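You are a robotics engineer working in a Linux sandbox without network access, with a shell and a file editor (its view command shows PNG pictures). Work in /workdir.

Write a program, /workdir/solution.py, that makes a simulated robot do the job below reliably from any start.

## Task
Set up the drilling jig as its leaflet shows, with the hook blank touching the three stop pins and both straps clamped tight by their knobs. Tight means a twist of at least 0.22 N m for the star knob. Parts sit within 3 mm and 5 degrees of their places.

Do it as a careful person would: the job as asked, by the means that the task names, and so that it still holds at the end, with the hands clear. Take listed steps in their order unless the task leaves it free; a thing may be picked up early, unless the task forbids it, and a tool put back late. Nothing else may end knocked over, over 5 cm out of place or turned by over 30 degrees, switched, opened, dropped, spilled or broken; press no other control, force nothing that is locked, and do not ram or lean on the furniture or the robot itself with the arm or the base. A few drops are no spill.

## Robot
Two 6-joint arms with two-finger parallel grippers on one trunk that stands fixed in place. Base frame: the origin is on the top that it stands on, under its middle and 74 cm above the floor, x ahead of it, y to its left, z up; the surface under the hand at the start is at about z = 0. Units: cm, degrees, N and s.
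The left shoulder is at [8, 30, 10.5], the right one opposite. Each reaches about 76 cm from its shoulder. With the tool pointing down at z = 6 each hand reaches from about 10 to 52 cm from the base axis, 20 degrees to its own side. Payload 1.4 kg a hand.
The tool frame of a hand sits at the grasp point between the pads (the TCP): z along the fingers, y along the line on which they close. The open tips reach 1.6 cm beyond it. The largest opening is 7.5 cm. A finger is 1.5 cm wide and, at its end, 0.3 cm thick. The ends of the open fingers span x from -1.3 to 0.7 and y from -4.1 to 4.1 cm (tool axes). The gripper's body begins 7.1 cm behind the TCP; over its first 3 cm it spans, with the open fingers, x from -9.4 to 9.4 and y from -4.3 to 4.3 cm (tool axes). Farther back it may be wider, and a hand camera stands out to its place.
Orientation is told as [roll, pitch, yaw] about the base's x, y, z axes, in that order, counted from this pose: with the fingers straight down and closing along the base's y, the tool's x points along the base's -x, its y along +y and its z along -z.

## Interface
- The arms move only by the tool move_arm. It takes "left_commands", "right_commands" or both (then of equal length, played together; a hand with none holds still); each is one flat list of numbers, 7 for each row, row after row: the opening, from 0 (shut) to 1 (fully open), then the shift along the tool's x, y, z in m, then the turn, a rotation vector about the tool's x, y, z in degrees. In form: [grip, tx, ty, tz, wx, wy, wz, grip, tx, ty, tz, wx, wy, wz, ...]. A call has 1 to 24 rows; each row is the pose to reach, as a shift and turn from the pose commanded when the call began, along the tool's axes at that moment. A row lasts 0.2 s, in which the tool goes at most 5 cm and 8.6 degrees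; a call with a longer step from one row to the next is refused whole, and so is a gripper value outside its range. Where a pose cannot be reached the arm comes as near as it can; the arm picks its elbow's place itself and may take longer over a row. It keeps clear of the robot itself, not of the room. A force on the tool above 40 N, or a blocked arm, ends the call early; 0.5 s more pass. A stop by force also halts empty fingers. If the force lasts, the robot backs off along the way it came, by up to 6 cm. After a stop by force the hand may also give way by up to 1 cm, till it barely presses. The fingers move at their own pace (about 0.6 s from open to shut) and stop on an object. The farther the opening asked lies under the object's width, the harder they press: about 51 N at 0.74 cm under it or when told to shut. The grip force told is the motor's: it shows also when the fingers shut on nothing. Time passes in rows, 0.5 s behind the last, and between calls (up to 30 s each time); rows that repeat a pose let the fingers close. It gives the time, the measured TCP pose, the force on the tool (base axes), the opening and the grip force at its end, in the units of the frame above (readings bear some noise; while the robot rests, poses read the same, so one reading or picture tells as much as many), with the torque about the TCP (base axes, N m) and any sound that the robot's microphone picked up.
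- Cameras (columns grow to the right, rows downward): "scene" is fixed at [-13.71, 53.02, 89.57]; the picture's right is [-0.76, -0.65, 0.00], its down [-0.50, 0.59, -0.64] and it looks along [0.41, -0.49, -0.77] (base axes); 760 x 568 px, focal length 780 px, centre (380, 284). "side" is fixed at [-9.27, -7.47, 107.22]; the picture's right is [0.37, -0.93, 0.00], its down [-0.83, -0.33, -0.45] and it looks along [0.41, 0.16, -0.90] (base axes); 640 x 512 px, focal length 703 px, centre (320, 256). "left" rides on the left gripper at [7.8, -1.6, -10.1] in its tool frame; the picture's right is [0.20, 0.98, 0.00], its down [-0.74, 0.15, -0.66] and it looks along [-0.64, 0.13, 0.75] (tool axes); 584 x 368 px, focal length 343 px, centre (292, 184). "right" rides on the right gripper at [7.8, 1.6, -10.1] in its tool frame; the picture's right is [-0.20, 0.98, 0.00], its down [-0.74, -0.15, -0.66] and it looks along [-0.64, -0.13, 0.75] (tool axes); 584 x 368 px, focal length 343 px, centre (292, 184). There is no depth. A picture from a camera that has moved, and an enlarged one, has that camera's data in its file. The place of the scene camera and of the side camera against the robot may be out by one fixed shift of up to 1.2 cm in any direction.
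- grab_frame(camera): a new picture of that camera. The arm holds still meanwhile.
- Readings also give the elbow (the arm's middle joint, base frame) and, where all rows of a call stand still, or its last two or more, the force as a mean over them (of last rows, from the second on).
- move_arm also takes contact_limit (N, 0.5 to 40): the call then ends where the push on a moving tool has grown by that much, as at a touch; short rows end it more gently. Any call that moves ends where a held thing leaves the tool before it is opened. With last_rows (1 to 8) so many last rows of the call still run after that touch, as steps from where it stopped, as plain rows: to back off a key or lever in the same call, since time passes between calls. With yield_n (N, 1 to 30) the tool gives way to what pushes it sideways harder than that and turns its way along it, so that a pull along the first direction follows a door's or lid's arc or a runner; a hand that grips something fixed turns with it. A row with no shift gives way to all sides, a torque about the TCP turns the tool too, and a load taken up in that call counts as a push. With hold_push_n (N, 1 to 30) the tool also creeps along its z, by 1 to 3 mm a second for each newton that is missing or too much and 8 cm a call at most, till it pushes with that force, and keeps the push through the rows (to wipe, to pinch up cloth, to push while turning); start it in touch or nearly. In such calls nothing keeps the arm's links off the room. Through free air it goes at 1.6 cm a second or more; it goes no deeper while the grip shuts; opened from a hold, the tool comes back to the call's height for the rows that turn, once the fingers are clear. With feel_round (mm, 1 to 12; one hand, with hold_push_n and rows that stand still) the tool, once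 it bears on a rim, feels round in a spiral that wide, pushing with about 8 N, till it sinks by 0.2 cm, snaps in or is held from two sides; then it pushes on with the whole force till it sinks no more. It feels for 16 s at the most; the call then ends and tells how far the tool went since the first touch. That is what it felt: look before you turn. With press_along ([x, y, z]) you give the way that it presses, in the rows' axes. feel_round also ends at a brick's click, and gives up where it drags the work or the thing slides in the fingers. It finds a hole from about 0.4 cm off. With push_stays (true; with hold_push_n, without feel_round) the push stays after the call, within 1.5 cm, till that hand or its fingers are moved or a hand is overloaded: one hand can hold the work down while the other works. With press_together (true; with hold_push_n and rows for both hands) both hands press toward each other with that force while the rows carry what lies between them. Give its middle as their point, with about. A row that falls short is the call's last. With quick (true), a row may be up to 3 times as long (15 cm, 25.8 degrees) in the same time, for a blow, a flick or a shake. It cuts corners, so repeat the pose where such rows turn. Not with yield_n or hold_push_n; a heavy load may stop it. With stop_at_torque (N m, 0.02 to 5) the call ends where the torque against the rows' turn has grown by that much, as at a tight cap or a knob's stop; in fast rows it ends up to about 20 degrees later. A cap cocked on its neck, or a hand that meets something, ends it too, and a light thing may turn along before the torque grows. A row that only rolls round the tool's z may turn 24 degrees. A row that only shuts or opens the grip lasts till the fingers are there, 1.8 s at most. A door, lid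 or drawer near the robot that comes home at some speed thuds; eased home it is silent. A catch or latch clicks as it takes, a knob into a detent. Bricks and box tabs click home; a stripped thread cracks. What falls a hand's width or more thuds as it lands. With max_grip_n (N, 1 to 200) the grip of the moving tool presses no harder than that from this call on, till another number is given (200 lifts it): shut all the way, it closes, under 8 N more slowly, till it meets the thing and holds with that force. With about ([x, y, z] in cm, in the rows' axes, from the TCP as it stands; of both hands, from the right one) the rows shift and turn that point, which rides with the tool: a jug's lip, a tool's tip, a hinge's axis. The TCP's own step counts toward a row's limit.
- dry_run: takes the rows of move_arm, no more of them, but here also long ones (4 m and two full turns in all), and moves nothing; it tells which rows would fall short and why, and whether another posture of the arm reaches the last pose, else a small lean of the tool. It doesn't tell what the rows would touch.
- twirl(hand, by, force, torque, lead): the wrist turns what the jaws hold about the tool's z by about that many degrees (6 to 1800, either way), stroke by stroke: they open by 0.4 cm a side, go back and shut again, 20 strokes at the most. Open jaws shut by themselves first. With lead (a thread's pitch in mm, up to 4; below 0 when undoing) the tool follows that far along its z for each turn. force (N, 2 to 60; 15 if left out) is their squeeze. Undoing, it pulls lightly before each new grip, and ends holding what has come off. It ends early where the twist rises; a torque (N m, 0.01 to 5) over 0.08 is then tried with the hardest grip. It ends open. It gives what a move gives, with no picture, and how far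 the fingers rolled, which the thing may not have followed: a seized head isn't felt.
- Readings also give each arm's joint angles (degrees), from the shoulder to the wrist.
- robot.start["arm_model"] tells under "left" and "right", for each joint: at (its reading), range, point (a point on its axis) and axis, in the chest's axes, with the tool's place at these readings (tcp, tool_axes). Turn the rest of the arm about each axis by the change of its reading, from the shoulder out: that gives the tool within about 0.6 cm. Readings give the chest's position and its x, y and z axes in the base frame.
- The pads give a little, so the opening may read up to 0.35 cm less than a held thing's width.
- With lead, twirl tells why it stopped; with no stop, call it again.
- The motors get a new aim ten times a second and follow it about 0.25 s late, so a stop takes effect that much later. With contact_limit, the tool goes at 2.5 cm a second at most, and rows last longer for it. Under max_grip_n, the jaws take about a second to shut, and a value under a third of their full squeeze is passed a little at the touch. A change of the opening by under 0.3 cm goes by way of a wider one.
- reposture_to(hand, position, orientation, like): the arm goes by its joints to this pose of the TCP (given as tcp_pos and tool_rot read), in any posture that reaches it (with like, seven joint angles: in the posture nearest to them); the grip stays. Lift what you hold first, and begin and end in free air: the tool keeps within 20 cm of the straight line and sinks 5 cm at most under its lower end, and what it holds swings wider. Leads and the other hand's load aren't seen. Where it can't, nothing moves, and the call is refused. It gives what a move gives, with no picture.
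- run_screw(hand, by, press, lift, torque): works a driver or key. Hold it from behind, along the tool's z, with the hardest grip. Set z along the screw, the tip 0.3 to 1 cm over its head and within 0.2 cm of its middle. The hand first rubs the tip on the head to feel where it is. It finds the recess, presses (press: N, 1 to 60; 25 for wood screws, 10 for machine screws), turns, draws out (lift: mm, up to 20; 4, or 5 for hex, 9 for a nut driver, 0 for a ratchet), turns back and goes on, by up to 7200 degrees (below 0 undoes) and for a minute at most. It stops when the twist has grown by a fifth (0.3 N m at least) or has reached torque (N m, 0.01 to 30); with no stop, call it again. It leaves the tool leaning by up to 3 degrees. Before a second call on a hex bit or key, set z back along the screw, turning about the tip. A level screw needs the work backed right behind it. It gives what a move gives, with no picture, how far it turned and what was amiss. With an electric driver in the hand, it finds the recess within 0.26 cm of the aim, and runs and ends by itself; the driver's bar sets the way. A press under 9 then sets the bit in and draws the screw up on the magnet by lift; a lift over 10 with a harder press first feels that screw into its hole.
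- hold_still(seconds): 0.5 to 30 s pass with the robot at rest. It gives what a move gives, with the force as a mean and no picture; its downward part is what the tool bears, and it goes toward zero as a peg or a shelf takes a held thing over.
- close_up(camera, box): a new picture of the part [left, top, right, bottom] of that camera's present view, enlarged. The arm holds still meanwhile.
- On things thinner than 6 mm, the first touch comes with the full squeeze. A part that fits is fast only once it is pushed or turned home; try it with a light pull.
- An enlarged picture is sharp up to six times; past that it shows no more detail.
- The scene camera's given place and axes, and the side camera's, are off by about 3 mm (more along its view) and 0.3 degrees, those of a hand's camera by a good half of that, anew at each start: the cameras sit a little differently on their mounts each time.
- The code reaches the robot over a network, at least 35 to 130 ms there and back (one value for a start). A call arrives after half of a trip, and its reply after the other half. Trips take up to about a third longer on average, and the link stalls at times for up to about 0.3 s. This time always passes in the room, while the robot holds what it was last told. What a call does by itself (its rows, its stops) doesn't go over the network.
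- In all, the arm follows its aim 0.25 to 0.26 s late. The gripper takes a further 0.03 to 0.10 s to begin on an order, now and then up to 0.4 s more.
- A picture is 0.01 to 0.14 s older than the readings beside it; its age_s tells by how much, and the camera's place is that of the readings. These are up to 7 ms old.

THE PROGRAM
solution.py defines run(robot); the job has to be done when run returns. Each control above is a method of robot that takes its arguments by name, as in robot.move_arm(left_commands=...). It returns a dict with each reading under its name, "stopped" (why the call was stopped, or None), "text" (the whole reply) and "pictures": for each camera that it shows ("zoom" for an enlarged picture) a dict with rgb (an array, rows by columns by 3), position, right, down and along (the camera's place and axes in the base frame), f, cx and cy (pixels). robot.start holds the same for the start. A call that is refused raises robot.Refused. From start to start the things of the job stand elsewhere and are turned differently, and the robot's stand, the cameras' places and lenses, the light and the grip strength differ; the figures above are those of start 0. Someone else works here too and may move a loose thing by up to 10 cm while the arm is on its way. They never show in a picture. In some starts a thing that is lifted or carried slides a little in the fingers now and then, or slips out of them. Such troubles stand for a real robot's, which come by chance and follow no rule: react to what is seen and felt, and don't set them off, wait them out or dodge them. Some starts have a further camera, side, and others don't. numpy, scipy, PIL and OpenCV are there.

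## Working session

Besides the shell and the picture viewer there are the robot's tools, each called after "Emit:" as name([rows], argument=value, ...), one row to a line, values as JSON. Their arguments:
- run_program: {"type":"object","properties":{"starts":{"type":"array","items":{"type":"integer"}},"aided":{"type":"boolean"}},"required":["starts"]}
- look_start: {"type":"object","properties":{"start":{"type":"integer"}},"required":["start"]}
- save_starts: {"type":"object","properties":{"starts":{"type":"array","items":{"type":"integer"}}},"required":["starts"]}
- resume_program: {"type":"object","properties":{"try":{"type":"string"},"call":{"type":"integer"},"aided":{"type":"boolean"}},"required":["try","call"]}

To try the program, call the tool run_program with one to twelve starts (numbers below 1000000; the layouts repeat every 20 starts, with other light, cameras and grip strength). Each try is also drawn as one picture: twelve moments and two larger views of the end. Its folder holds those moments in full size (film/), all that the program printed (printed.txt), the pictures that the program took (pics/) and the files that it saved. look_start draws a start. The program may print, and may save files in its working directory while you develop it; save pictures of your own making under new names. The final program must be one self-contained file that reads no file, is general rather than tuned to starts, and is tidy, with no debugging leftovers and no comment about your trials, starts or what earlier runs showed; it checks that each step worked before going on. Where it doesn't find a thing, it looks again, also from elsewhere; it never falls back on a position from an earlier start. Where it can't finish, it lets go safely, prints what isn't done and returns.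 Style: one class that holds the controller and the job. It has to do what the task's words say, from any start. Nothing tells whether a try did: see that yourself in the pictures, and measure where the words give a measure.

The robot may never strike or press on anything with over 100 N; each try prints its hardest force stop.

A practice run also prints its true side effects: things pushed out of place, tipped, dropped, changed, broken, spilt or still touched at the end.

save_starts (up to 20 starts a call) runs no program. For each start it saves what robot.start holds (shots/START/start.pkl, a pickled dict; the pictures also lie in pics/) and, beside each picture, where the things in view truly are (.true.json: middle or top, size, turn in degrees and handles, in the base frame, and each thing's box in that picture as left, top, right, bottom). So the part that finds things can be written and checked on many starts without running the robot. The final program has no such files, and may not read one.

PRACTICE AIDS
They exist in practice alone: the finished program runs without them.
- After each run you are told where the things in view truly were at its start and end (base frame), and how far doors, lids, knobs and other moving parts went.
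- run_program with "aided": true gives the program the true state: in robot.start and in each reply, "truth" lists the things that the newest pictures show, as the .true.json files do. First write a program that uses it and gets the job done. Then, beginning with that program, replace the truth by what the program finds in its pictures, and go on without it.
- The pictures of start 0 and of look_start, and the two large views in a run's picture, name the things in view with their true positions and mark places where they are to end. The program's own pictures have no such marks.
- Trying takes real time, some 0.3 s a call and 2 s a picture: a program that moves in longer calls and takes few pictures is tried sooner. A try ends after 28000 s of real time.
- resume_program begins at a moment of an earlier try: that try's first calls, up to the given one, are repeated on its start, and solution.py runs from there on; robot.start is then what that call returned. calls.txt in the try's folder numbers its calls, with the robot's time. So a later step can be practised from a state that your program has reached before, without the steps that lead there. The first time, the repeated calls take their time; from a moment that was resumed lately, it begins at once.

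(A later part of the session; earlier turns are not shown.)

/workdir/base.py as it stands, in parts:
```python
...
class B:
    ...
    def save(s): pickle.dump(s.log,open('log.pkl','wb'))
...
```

Emit:
run_program(starts=[13012,14013,15014,16015,17016,18017,19018,20019,21002,22005,23006,24008], aided=false)

```text
start 13012: the program ran to its end; ended at 1051 s after 491 calls; force stops 0; side effects: none; picture: runs/028_start13012/film.png
truly, at the start (base frame, cm): stop pin middle [21.0, 22.5, 3.5], turned -90.0 degrees; stop pin middle [21.0, 28.0, 3.5], turned -90.0 degrees; stop pin middle [21.0, 33.5, 3.5], turned -90.0 degrees; hook blank middle [29.5, 30.5, 2.2], turned -87.0 degrees; drilling template middle [39.5, 30.5, 2.5], turned -90.0 degrees; small drill bush middle [41.6, -21.0, 2.2], turned -105.0 degrees; large drill bush middle [18.6, -40.8, 1.1], turned 10.0 degrees; heel block middle [52.1, -29.6, 2.5], turned 44.0 degrees; clamp strap middle [26.8, -19.5, 2.7], turned 0.0 degrees; heel block middle [35.7, -38.2, 2.5], turned -81.0 degrees; clamp strap middle [33.6, -19.5, 2.7], turned 0.0 degrees; star knob middle [23.5, -31.5, 3.3], turned -90.0 degrees; star knob middle [32.5, -31.5, 3.3], turned -90.0 degrees; drilling jig project board middle [42.0, 4.0, 1.4], turned -90.0 degrees; jig plate middle [29.7, 4.0, 4.4], turned -90.0 degrees; drilling jig leaflet middle [58.2, 4.0, 14.5], turned -90.0 degrees
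truly, at the end (base frame, cm): stop pin middle [21.4, 0.0, 3.9], turned -123.0 degrees; stop pin middle [24.7, 13.5, 3.9], turned -135.0 degrees; stop pin middle [21.4, 8.0, 3.9], turned -148.0 degrees; hook blank middle [24.7, 4.0, 3.7], turned -90.0 degrees; drilling template middle [23.1, 3.9, 5.0], turned -90.0 degrees; small drill bush middle [24.2, 6.2, 5.7], turned -59.0 degrees; large drill bush middle [24.3, 1.7, 5.7], turned 83.0 degrees; heel block middle [35.5, 10.8, 4.1], turned 90.0 degrees; clamp strap middle [30.0, -2.7, 5.8], turned -90.0 degrees; heel block middle [35.5, -2.8, 4.1], turned -90.0 degrees; clamp strap middle [29.8, 10.8, 5.8], turned -90.0 degrees; star knob middle [29.9, 10.8, 7.6], turned -1.0 degrees; star knob middle [29.9, -2.8, 7.6], turned 20.0 degrees
The jig is set up.

start 14013: the program ran to its end; ended at 912 s after 445 calls; force stops 0; side effects: none; picture: runs/028_start14013/film.png
truly, at the start (base frame, cm): stop pin middle [26.0, 22.5, 3.5], turned -90.0 degrees; stop pin middle [26.0, 28.0, 3.5], turned -90.0 degrees; stop pin middle [26.0, 33.5, 3.5], turned -90.0 degrees; hook blank middle [34.5, 30.5, 2.2], turned -87.0 degrees; drilling template middle [44.5, 30.5, 2.5], turned -90.0 degrees; small drill bush middle [45.1, -38.5, 2.2], turned -174.0 degrees; large drill bush middle [27.6, -23.0, 2.2], turned -179.0 degrees; heel block middle [48.1, -14.3, 2.5], turned 87.0 degrees; clamp strap middle [31.8, -19.5, 2.7], turned 0.0 degrees; heel block middle [56.3, -26.3, 2.5], turned 79.0 degrees; clamp strap middle [38.6, -19.5, 2.7], turned 0.0 degrees; star knob middle [28.5, -31.5, 3.3], turned -90.0 degrees; star knob middle [37.5, -31.5, 3.3], turned -90.0 degrees; jig plate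 middle [34.7, 4.0, 4.4], turned -90.0 degrees; drilling jig project board middle [47.0, 4.0, 1.4], turned -90.0 degrees; drilling jig leaflet middle [63.2, 4.0, 14.5], turned -90.0 degrees
truly, at the end (base frame, cm): stop pin middle [26.5, 8.0, 3.9], turned -105.0 degrees; stop pin middle [26.4, 0.0, 3.9], turned -135.0 degrees; stop pin middle [29.7, 13.5, 3.9], turned -138.0 degrees; hook blank middle [29.8, 4.0, 3.7], turned -90.0 degrees; drilling template middle [28.1, 4.0, 5.0], turned -90.0 degrees; small drill bush middle [29.3, 6.2, 5.7], turned -115.0 degrees; large drill bush middle [29.3, 1.7, 5.7], turned -112.0 degrees; heel block middle [40.4, -2.8, 4.1], turned 90.0 degrees; clamp strap middle [34.9, -2.8, 5.8], turned -90.0 degrees; heel block middle [40.5, 10.7, 4.1], turned 90.0 degrees; clamp strap middle [34.9, 10.7, 5.8], turned -90.0 degrees; star knob middle [34.9, 10.8, 7.6], turned 63.0 degrees; star knob middle [34.9, -2.8, 7.6], turned 10.0 degrees
Trouble: the small bush is not where it was.
The jig is set up.

start 15014: the program ran to its end; ended at 921 s after 468 calls; force stops 0; side effects: none; picture: runs/028_start15014/film.png
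truly, at the start (base frame, cm): stop pin middle [26.0, 32.5, 3.5], turned -90.0 degrees; stop pin middle [26.0, 38.0, 3.5], turned -90.0 degrees; stop pin middle [26.0, 43.5, 3.5], turned -90.0 degrees; hook blank middle [34.5, 40.5, 2.2], turned -87.0 degrees; drilling template middle [44.5, 40.5, 2.5], turned -90.0 degrees; small drill bush middle [45.4, -8.3, 2.2], turned -179.0 degrees; large drill bush middle [41.6, -26.3, 2.2], turned -145.0 degrees; heel block middle [31.4, -31.0, 2.1], turned 147.0 degrees; clamp strap middle [31.8, -9.5, 2.7], turned 0.0 degrees; heel block middle [56.0, -21.5, 2.5], turned -40.0 degrees; clamp strap middle [38.6, -9.5, 2.7], turned 0.0 degrees; star knob middle [28.5, -21.5, 3.3], turned -90.0 degrees; star knob middle [37.5, -21.5, 3.3], turned -90.0 degrees; jig plate middle [34.7, 14.0, 4.4], turned -90.0 degrees; drilling jig project board middle [47.0, 14.0, 1.4], turned -90.0 degrees; drilling jig leaflet middle [63.2, 14.0, 14.5], turned -90.0 degrees
truly, at the end (base frame, cm): stop pin middle [29.8, 23.5, 3.9], turned -122.0 degrees; stop pin middle [26.5, 18.0, 3.9], turned -150.0 degrees; stop pin middle [26.5, 10.0, 3.9], turned -165.0 degrees; hook blank middle [29.8, 14.1, 3.7], turned 90.0 degrees; drilling template middle [28.2, 14.0, 5.0], turned -90.0 degrees; small drill bush middle [29.4, 16.2, 5.7], turned -145.0 degrees; large drill bush middle [29.4, 11.7, 5.7], turned -99.0 degrees; heel block middle [40.5, 20.8, 4.1], turned -90.0 degrees; clamp strap middle [35.0, 7.3, 5.8], turned 90.0 degrees; heel block middle [40.5, 7.2, 4.1], turned -90.0 degrees; clamp strap middle [34.8, 20.7, 5.8], turned 90.0 degrees; star knob middle [34.9, 20.8, 7.6], turned 86.0 degrees; star knob middle [34.9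, 7.2, 7.6], turned 48.0 degrees; jig plate middle [34.7, 14.0, 4.4], turned -90.0 degrees
The jig is set up.

start 16015: the program ran to its end; ended at 916 s after 445 calls; force stops 0; side effects: none; picture: runs/028_start16015/film.png
truly, at the start (base frame, cm): stop pin middle [26.0, 22.5, 3.5], turned -90.0 degrees; stop pin middle [26.0, 28.0, 3.5], turned -90.0 degrees; stop pin middle [26.0, 33.5, 3.5], turned -90.0 degrees; hook blank middle [34.5, 30.5, 2.2], turned -87.0 degrees; drilling template middle [44.5, 30.5, 2.5], turned -90.0 degrees; small drill bush middle [32.0, -38.6, 2.2], turned 131.0 degrees; large drill bush middle [16.4, -17.6, 1.0], turned 149.0 degrees; heel block middle [48.2, -12.4, 2.5], turned 94.0 degrees; clamp strap middle [31.8, -19.5, 2.7], turned 0.0 degrees; heel block middle [45.4, -31.8, 2.5], turned 21.0 degrees; clamp strap middle [38.6, -19.5, 2.7], turned 0.0 degrees; star knob middle [28.5, -31.5, 3.3], turned -90.0 degrees; star knob middle [37.5, -31.5, 3.3], turned -90.0 degrees; jig plate middle [34.7, 4.0, 4.4], turned -90.0 degrees; drilling jig project board middle [47.0, 4.0, 1.4], turned -90.0 degrees; drilling jig leaflet middle [63.2, 4.0, 14.5], turned -90.0 degrees
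truly, at the end (base frame, cm): stop pin middle [29.7, 13.5, 3.9], turned -105.0 degrees; stop pin middle [26.5, 8.0, 3.9], turned -134.0 degrees; stop pin middle [26.5, 0.0, 3.9], turned -150.0 degrees; hook blank middle [29.7, 4.0, 3.7], turned 90.0 degrees; drilling template middle [28.2, 4.0, 5.0], turned -90.0 degrees; small drill bush middle [29.4, 6.2, 5.7], turned -152.0 degrees; large drill bush middle [29.4, 1.7, 5.7], turned 171.0 degrees; heel block middle [40.5, -2.8, 4.1], turned 90.0 degrees; clamp strap middle [34.9, -2.8, 5.8], turned -90.0 degrees; heel block middle [40.5, 10.8, 4.1], turned -90.0 degrees; clamp strap middle [34.9, 10.7, 5.8], turned -90.0 degrees; star knob middle [34.9, 10.8, 7.6], turned 59.0 degrees; star knob middle [34.9, -2.8, 7.6], turned 17.0 degrees
The jig is set up.

start 17016: the program ran to its end; ended at 936 s after 442 calls; force stops 0; side effects: none; picture: runs/028_start17016/film.png
truly, at the start (base frame, cm): stop pin middle [26.0, 22.5, 3.5], turned -90.0 degrees; stop pin middle [26.0, 28.0, 3.5], turned -90.0 degrees; stop pin middle [26.0, 33.5, 3.5], turned -90.0 degrees; hook blank middle [34.5, 30.5, 2.2], turned -87.0 degrees; drilling template middle [44.5, 30.5, 2.5], turned -90.0 degrees; small drill bush middle [51.2, -4.5, 2.2], turned 160.0 degrees; large drill bush middle [49.4, -14.3, 2.2], turned -67.0 degrees; heel block middle [45.2, -36.0, 2.5], turned 100.0 degrees; clamp strap middle [31.8, -19.5, 2.7], turned 0.0 degrees; heel block middle [55.4, -26.1, 2.5], turned -57.0 degrees; clamp strap middle [38.6, -19.5, 2.7], turned 0.0 degrees; star knob middle [28.5, -31.5, 3.3], turned -90.0 degrees; star knob middle [37.5, -31.5, 3.3], turned -90.0 degrees; jig plate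 middle [34.7, 4.0, 4.4], turned -90.0 degrees; drilling jig project board middle [47.0, 4.0, 1.4], turned -90.0 degrees; drilling jig leaflet middle [63.2, 4.0, 14.5], turned -90.0 degrees
truly, at the end (base frame, cm): stop pin middle [26.5, 8.0, 3.9], turned -121.0 degrees; stop pin middle [29.7, 13.6, 3.9], turned -123.0 degrees; stop pin middle [26.5, 0.0, 3.9], turned -167.0 degrees; hook blank middle [29.7, 4.1, 3.7], turned 90.0 degrees; drilling template middle [28.1, 4.0, 5.0], turned -90.0 degrees; small drill bush middle [29.3, 6.2, 5.7], turned 174.0 degrees; large drill bush middle [29.3, 1.7, 5.7], turned -67.0 degrees; heel block middle [40.5, -2.8, 4.1], turned 90.0 degrees; clamp strap middle [34.9, 10.9, 5.8], turned -90.0 degrees; heel block middle [40.5, 10.8, 4.1], turned 90.0 degrees; clamp strap middle [34.9, -2.9, 5.8], turned -90.0 degrees; star knob middle [34.9, 10.8, 7.6], turned 65.0 degrees; star knob middle [34.9, -2.8, 7.6], turned 22.0 degrees
Trouble: the strap has slipped out of the fingers.
The jig is set up.

start 18017: the program ran to its end; ended at 1004 s after 483 calls; force stops 0; side effects: none; picture: runs/028_start18017/film.png
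truly, at the start (base frame, cm): stop pin middle [26.0, 32.5, 3.5], turned -90.0 degrees; stop pin middle [26.0, 38.0, 3.5], turned -90.0 degrees; stop pin middle [26.0, 43.5, 3.5], turned -90.0 degrees; hook blank middle [34.5, 40.5, 2.2], turned -87.0 degrees; drilling template middle [44.5, 40.5, 2.5], turned -90.0 degrees; small drill bush middle [23.3, -19.6, 2.2], turned 65.0 degrees; large drill bush middle [17.4, -10.4, 1.0], turned -56.0 degrees; heel block middle [48.0, -6.0, 2.5], turned -94.0 degrees; clamp strap middle [31.8, -9.5, 2.7], turned 0.0 degrees; heel block middle [48.1, -23.9, 2.5], turned 74.0 degrees; clamp strap middle [38.6, -9.5, 2.7], turned 0.0 degrees; star knob middle [28.5, -21.5, 3.3], turned -90.0 degrees; star knob middle [37.5, -21.5, 3.3], turned -90.0 degrees; jig plate middle [34.7, 14.0, 4.4], turned -90.0 degrees; drilling jig project board middle [47.0, 14.0, 1.4], turned -90.0 degrees; drilling jig leaflet middle [63.2, 14.0, 14.5], turned -90.0 degrees
truly, at the end (base frame, cm): stop pin middle [26.5, 10.1, 3.9], turned -146.0 degrees; stop pin middle [29.7, 23.5, 3.9], turned -136.0 degrees; stop pin middle [26.5, 18.1, 3.9], turned -168.0 degrees; hook blank middle [29.7, 14.0, 3.7], turned 90.0 degrees; drilling template middle [28.2, 14.1, 5.0], turned -89.0 degrees; small drill bush middle [29.3, 16.4, 5.7], turned -7.0 degrees; large drill bush middle [29.4, 11.9, 5.7], turned -10.0 degrees; heel block middle [40.5, 20.8, 4.1], turned -90.0 degrees; clamp strap middle [34.8, 7.3, 5.8], turned 90.0 degrees; heel block middle [40.5, 7.2, 4.1], turned 90.0 degrees; clamp strap middle [34.8, 20.9, 5.8], turned 90.0 degrees; star knob middle [34.9, 20.8, 7.6], turned 145.0 degrees; star knob middle [34.9, 7.2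, 7.6], turned 59.0 degrees; jig plate middle [34.7, 14.0, 4.4], turned -90.0 degrees
Trouble: the template has slipped out of the fingers.
The jig is set up.

start 19018: the program ran to its end; ended at 896 s after 435 calls; force stops 0; side effects: none; picture: runs/028_start19018/film.png
truly, at the start (base frame, cm): stop pin middle [26.0, 12.5, 3.5], turned -90.0 degrees; stop pin middle [26.0, 18.0, 3.5], turned -90.0 degrees; stop pin middle [26.0, 23.5, 3.5], turned -90.0 degrees; hook blank middle [31.5, 27.7, 2.2], turned -94.0 degrees; drilling template middle [44.5, 20.5, 2.5], turned -90.0 degrees; small drill bush middle [27.4, -46.3, 2.2], turned 40.0 degrees; large drill bush middle [18.6, -5.2, 1.0], turned 60.0 degrees; heel block middle [16.7, -24.0, 1.3], turned -24.0 degrees; clamp strap middle [31.8, -29.5, 2.7], turned 0.0 degrees; heel block middle [47.9, -40.3, 2.5], turned 117.0 degrees; clamp strap middle [38.6, -29.5, 2.7], turned 0.0 degrees; star knob middle [28.5, -41.5, 3.3], turned -90.0 degrees; star knob middle [37.5, -41.5, 3.3], turned -90.0 degrees; jig plate middle [34.7, -6.0, 4.4], turned -90.0 degrees; drilling jig project board middle [47.0, -6.0, 1.4], turned -90.0 degrees; drilling jig leaflet middle [63.2, -6.0, 14.5], turned -90.0 degrees
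truly, at the end (base frame, cm): stop pin middle [26.5, -10.0, 3.9], turned -120.0 degrees; stop pin middle [29.7, 3.5, 3.9], turned -105.0 degrees; stop pin middle [26.5, -2.0, 3.9], turned -134.0 degrees; hook blank middle [29.7, -6.0, 3.7], turned -90.0 degrees; drilling template middle [28.2, -6.0, 5.0], turned -90.0 degrees; small drill bush middle [29.4, -3.8, 5.7], turned 130.0 degrees; large drill bush middle [29.4, -8.3, 5.7], turned 90.0 degrees; heel block middle [40.5, 0.7, 4.1], turned 90.0 degrees; clamp strap middle [35.0, -12.8, 5.8], turned 90.0 degrees; heel block middle [40.5, -12.8, 4.1], turned 90.0 degrees; clamp strap middle [34.8, 0.7, 5.8], turned 90.0 degrees; star knob middle [34.9, 0.8, 7.6], turned 54.0 degrees; star knob middle [34.9, -12.8, 7.6], turned 1.0 degrees
Trouble: the blank has slipped out of the fingers.
The jig is set up.

start 20019: the program ran to its end; ended at 963 s after 455 calls; force stops 0; side effects: none; picture: runs/028_start20019/film.png
truly, at the start (base frame, cm): stop pin middle [26.0, 22.5, 3.5], turned -90.0 degrees; stop pin middle [26.0, 28.0, 3.5], turned -90.0 degrees; stop pin middle [26.0, 33.5, 3.5], turned -90.0 degrees; hook blank middle [34.5, 30.5, 2.2], turned -87.0 degrees; drilling template middle [44.5, 30.5, 2.5], turned -90.0 degrees; small drill bush middle [22.1, -17.6, 2.2], turned -143.0 degrees; large drill bush middle [21.5, -33.0, 2.2], turned -83.0 degrees; heel block middle [49.1, -14.8, 2.5], turned -4.0 degrees; clamp strap middle [31.8, -19.5, 2.7], turned 0.0 degrees; heel block middle [48.9, -30.7, 2.5], turned 162.0 degrees; clamp strap middle [38.6, -19.5, 2.7], turned 0.0 degrees; star knob middle [28.5, -31.5, 3.3], turned -90.0 degrees; star knob middle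 [37.5, -31.5, 3.3], turned -90.0 degrees; jig plate middle [34.7, 4.0, 4.4], turned -90.0 degrees; drilling jig project board middle [47.0, 4.0, 1.4], turned -90.0 degrees; drilling jig leaflet middle [63.2, 4.0, 14.5], turned -90.0 degrees
truly, at the end (base frame, cm): stop pin middle [26.5, 8.0, 3.9], turned -105.0 degrees; stop pin middle [29.7, 13.6, 3.9], turned -104.0 degrees; stop pin middle [26.5, 0.0, 3.9], turned -165.0 degrees; hook blank middle [29.7, 4.0, 3.7], turned -90.0 degrees; drilling template middle [28.2, 3.9, 5.0], turned -90.0 degrees; small drill bush middle [29.4, 6.2, 5.7], turned -69.0 degrees; large drill bush middle [29.4, 1.7, 5.7], turned 7.0 degrees; heel block middle [40.4, -2.8, 4.1], turned -90.0 degrees; clamp strap middle [34.8, -2.8, 5.8], turned -90.0 degrees; heel block middle [40.5, 10.8, 4.1], turned -90.0 degrees; clamp strap middle [34.9, 10.7, 5.8], turned -90.0 degrees; star knob middle [34.9, 10.8, 7.6], turned 62.0 degrees; star knob middle [34.9, -2.8, 7.6], turned 11.0 degrees
The jig is set up.

start 21002: the program ran to its end; ended at 1042 s after 510 calls; force stops 0; side effects: none; picture: runs/028_start21002/film.png
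truly, at the start (base frame, cm): stop pin middle [26.0, 27.5, 3.5], turned -90.0 degrees; stop pin middle [26.0, 33.0, 3.5], turned -90.0 degrees; stop pin middle [26.0, 38.5, 3.5], turned -90.0 degrees; hook blank middle [32.7, 35.6, 2.2], turned 102.0 degrees; drilling template middle [44.5, 35.5, 2.5], turned -90.0 degrees; small drill bush middle [19.9, -8.2, 1.0], turned -31.0 degrees; large drill bush middle [16.5, -3.0, 1.0], turned 41.0 degrees; heel block middle [48.6, -32.5, 2.5], turned 121.0 degrees; clamp strap middle [31.8, -14.5, 2.7], turned 0.0 degrees; heel block middle [46.5, -18.1, 2.5], turned -128.0 degrees; clamp strap middle [38.6, -14.5, 2.7], turned 0.0 degrees; star knob middle [28.5, -26.5, 3.3], turned -90.0 degrees; star knob middle [37.5, -26.5, 3.3], turned -90.0 degrees; jig plate middle [34.7, 9.0, 4.4], turned -90.0 degrees; drilling jig project board middle [47.0, 9.0, 1.4], turned -90.0 degrees; drilling jig leaflet middle [63.2, 9.0, 14.5], turned -90.0 degrees
truly, at the end (base frame, cm): stop pin middle [26.5, 5.1, 3.9], turned -129.0 degrees; stop pin middle [26.5, 13.1, 3.9], turned -135.0 degrees; stop pin middle [29.8, 18.6, 3.9], turned -135.0 degrees; hook blank middle [29.8, 9.1, 3.7], turned -90.0 degrees; drilling template middle [28.2, 9.1, 5.0], turned -89.0 degrees; small drill bush middle [29.3, 11.4, 5.7], turned -59.0 degrees; large drill bush middle [29.4, 6.9, 5.7], turned 85.0 degrees; heel block middle [40.5, 2.2, 4.1], turned 90.0 degrees; clamp strap middle [34.8, 2.2, 5.8], turned -90.0 degrees; heel block middle [40.5, 15.9, 4.1], turned 90.0 degrees; clamp strap middle [34.8, 15.9, 5.8], turned 91.0 degrees; star knob middle [34.9, 15.8, 7.6], turned 81.0 degrees; star knob middle [34.9, 2.2, 7.6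], turned 22.0 degrees; jig plate middle [34.8, 9.0, 4.4], turned -90.0 degrees
Trouble: the blank is not where it was.
Trouble: the block has slipped out of the fingers.
The jig is set up.

start 22005: the program ran to its end; ended at 1048 s after 461 calls; force stops 0; side effects: none; picture: runs/028_start22005/film.png
truly, at the start (base frame, cm): stop pin middle [26.0, 22.5, 3.5], turned -90.0 degrees; stop pin middle [26.0, 28.0, 3.5], turned -90.0 degrees; stop pin middle [26.0, 33.5, 3.5], turned -90.0 degrees; hook blank middle [35.8, 31.7, 2.2], turned -83.0 degrees; drilling template middle [44.5, 30.5, 2.5], turned -90.0 degrees; small drill bush middle [21.1, 4.4, 2.2], turned -99.0 degrees; large drill bush middle [25.4, -18.4, 2.2], turned 14.0 degrees; heel block middle [46.1, -21.8, 2.5], turned 128.0 degrees; clamp strap middle [31.8, -19.5, 2.7], turned 0.0 degrees; heel block middle [27.0, -41.2, 2.1], turned -39.0 degrees; clamp strap middle [38.6, -19.5, 2.7], turned 0.0 degrees; star knob middle [28.5, -31.5, 3.3], turned -90.0 degrees; star knob middle [37.5, -31.5, 3.3], turned -90.0 degrees; jig plate middle [34.7, 4.0, 4.4], turned -90.0 degrees; drilling jig project board middle [47.0, 4.0, 1.4], turned -90.0 degrees; drilling jig leaflet middle [63.2, 4.0, 14.5], turned -90.0 degrees
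truly, at the end (base frame, cm): stop pin middle [26.5, 8.0, 3.9], turned -104.0 degrees; stop pin middle [29.7, 13.6, 3.9], turned -105.0 degrees; stop pin middle [26.5, 0.0, 3.9], turned -166.0 degrees; hook blank middle [29.8, 4.1, 3.7], turned -90.0 degrees; drilling template middle [28.2, 4.1, 5.0], turned -90.0 degrees; small drill bush middle [29.4, 6.3, 5.7], turned -129.0 degrees; large drill bush middle [29.4, 1.8, 5.7], turned 13.0 degrees; heel block middle [40.5, -2.8, 4.1], turned 90.0 degrees; clamp strap middle [34.9, -2.9, 5.8], turned -90.0 degrees; heel block middle [40.5, 10.8, 4.1], turned 90.0 degrees; clamp strap middle [35.0, 10.8, 5.8], turned 90.0 degrees; star knob middle [34.9, 10.8, 7.6], turned 56.0 degrees; star knob middle [34.9, -2.8, 7.6], turned 14.0 degrees
The jig is set up.

start 23006: the program ran to its end; ended at 894 s after 413 calls; force stops 0; side effects: none; picture: runs/028_start23006/film.png
truly, at the start (base frame, cm): stop pin middle [21.0, 17.5, 3.5], turned -90.0 degrees; stop pin middle [21.0, 23.0, 3.5], turned -90.0 degrees; stop pin middle [21.0, 28.5, 3.5], turned -90.0 degrees; hook blank middle [28.8, 33.6, 2.2], turned -68.0 degrees; drilling template middle [39.5, 25.5, 2.5], turned -90.0 degrees; small drill bush middle [45.9, -14.4, 2.2], turned 110.0 degrees; large drill bush middle [31.9, -46.4, 1.0], turned 104.0 degrees; heel block middle [43.0, -21.0, 2.5], turned -94.0 degrees; clamp strap middle [26.8, -24.5, 2.7], turned 0.0 degrees; heel block middle [46.7, -34.6, 2.5], turned 146.0 degrees; clamp strap middle [33.6, -24.5, 2.7], turned 0.0 degrees; star knob middle [23.5, -36.5, 3.3], turned -90.0 degrees; star knob middle [32.5, -36.5, 3.3], turned -90.0 degrees; drilling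 jig project board middle [42.0, -1.0, 1.4], turned -90.0 degrees; jig plate middle [29.7, -1.0, 4.4], turned -90.0 degrees; drilling jig leaflet middle [58.2, -1.0, 14.5], turned -90.0 degrees
truly, at the end (base frame, cm): stop pin middle [24.7, 8.5, 3.9], turned -91.0 degrees; stop pin middle [21.5, -5.0, 3.9], turned -135.0 degrees; stop pin middle [21.5, 3.0, 3.9], turned -150.0 degrees; hook blank middle [24.7, -1.0, 3.7], turned -90.0 degrees; drilling template middle [23.1, -1.1, 5.0], turned -90.0 degrees; small drill bush middle [24.3, 1.2, 5.7], turned 96.0 degrees; large drill bush middle [24.4, -3.3, 5.7], turned -121.0 degrees; heel block middle [35.5, 5.8, 4.1], turned -90.0 degrees; clamp strap middle [29.9, -7.7, 5.8], turned -90.0 degrees; heel block middle [35.4, -7.8, 4.1], turned 90.0 degrees; clamp strap middle [29.8, 5.7, 5.8], turned -90.0 degrees; star knob middle [29.9, 5.8, 7.6], turned -10.0 degrees; star knob middle [29.9, -7.8, 7.6], turned 10.0 degrees
The jig is set up.

start 24008: the program ran to its end; ended at 1079 s after 512 calls; force stops 0; side effects: none; picture: runs/028_start24008/film.png
truly, at the start (base frame, cm): stop pin middle [26.0, 22.5, 3.5], turned -90.0 degrees; stop pin middle [26.0, 28.0, 3.5], turned -90.0 degrees; stop pin middle [26.0, 33.5, 3.5], turned -90.0 degrees; hook blank middle [33.0, 36.3, 2.2], turned 91.0 degrees; drilling template middle [44.5, 30.5, 2.5], turned -90.0 degrees; small drill bush middle [21.4, -35.7, 2.2], turned 134.0 degrees; large drill bush middle [17.5, -5.9, 1.0], turned -121.0 degrees; heel block middle [48.2, -19.7, 2.5], turned -82.0 degrees; clamp strap middle [31.8, -19.5, 2.7], turned 0.0 degrees; heel block middle [46.1, -28.4, 2.5], turned -5.0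 degrees; clamp strap middle [38.6, -19.5, 2.7], turned 0.0 degrees; star knob middle [28.5, -31.5, 3.3], turned -90.0 degrees; star knob middle [37.5, -31.5, 3.3], turned -90.0 degrees; jig plate middle [34.7, 4.0, 4.4], turned -90.0 degrees; drilling jig project board middle [47.0, 4.0, 1.4], turned -90.0 degrees; drilling jig leaflet middle [63.2, 4.0, 14.5], turned -90.0 degrees
truly, at the end (base frame, cm): stop pin middle [26.5, 8.0, 3.9], turned -104.0 degrees; stop pin middle [29.7, 13.6, 3.9], turned -122.0 degrees; stop pin middle [26.5, 0.0, 3.9], turned -165.0 degrees; hook blank middle [29.7, 4.1, 3.7], turned -90.0 degrees; drilling template middle [28.2, 4.1, 5.0], turned -89.0 degrees; small drill bush middle [29.3, 6.3, 5.7], turned -157.0 degrees; large drill bush middle [29.4, 1.9, 5.7], turned -90.0 degrees; heel block middle [40.5, -2.8, 4.1], turned -90.0 degrees; clamp strap middle [34.9, -2.9, 5.8], turned -90.0 degrees; heel block middle [40.4, 10.8, 4.1], turned 90.0 degrees; clamp strap middle [34.9, 10.7, 5.8], turned -90.0 degrees; star knob middle [34.9, 10.8, 7.6], turned 63.0 degrees; star knob middle [34.9, -2.8, 7.6], turned 1.0 degrees
Trouble: the small bush is not where it was.
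The jig is set up.
```

```bash
cd /workdir && md5sum solution.py old/solution_028.py && ls runs/028_start13012 runs/028_start13012/film && tail -n 5 runs/028_*/printed.txt | cut -c1-160 && ls runs/028_start13012/pics | wc -l && tail -n 3 runs/028_start13012/calls.txt | cut -c1-200
```

```text
891588ae341da0e7d73e5cd3b2adcd49  solution.py
891588ae341da0e7d73e5cd3b2adcd49  old/solution_028.py
runs/028_start13012:
calls.txt
film
film.png
pics
printed.txt
solution.py

runs/028_start13012/film:
00_0s.png
01_28s.png
02_84s.png
03_122s.png
04_180s.png
05_255s.png
06_344s.png
07_480s.png
08_671s.png
09_794s.png
10_936s.png
11_1051s.png
==> runs/028_start13012/printed.txt <==
The jig is set up.

==> runs/028_start14013/printed.txt <==
Trouble: the small bush is not where it was.
The jig is set up.

==> runs/028_start15014/printed.txt <==
The jig is set up.

==> runs/028_start16015/printed.txt <==
The jig is set up.

==> runs/028_start17016/printed.txt <==
Trouble: the strap has slipped out of the fingers.
The jig is set up.

==> runs/028_start18017/printed.txt <==
Trouble: the template has slipped out of the fingers.
The jig is set up.

==> runs/028_start19018/printed.txt <==
Trouble: the blank has slipped out of the fingers.
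The jig is set up.

==> runs/028_start20019/printed.txt <==
The jig is set up.

==> runs/028_start21002/printed.txt <==
Trouble: the blank is not where it was.
Trouble: the block has slipped out of the fingers.
The jig is set up.

==> runs/028_start22005/printed.txt <==
The jig is set up.

==> runs/028_start23006/printed.txt <==
The jig is set up.

==> runs/028_start24008/printed.txt <==
Trouble: the small bush is not where it was.
The jig is set up.
314
489 1044.2 s grab_frame
490 1050.1 s move_arm
491 1051.2 s move_arm
```

```bash
cd /workdir && python3 - <<'EOF'
import glob,os
from PIL import Image,ImageDraw
ds=sorted(glob.glob('runs/028_start*'))
W,H=400,252
out=Image.new('RGB',(W*4,H*3))
for i,d in enumerate(ds):
    ps=sorted(glob.glob(d+'/pics/*.png'))
    im=Image.open(ps[-2]).convert('RGB').resize((W,H),Image.LANCZOS); ImageDraw.Draw(im).text((4,4),d[14:]+' '+os.path.basename(ps[-2]),fill='yellow')
    out.paste(im,(i%4*W,i//4*H))
out.save('tmp/end_front.png')
out=Image.new('RGB',(W*4,300*3))
for i,d in enumerate(ds):
    ps=sorted(glob.glob(d+'/film/*.png'))
    im=Image.open(ps[-1]).convert('RGB').resize((W,300),Image.LANCZOS); ImageDraw.Draw(im).text((4,4),d[14:],fill='yellow')
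    out.paste(im,(i%4*W,i//4*300))
out.save('tmp/end_scene.png')
EOF
```

```text
(no output)
```

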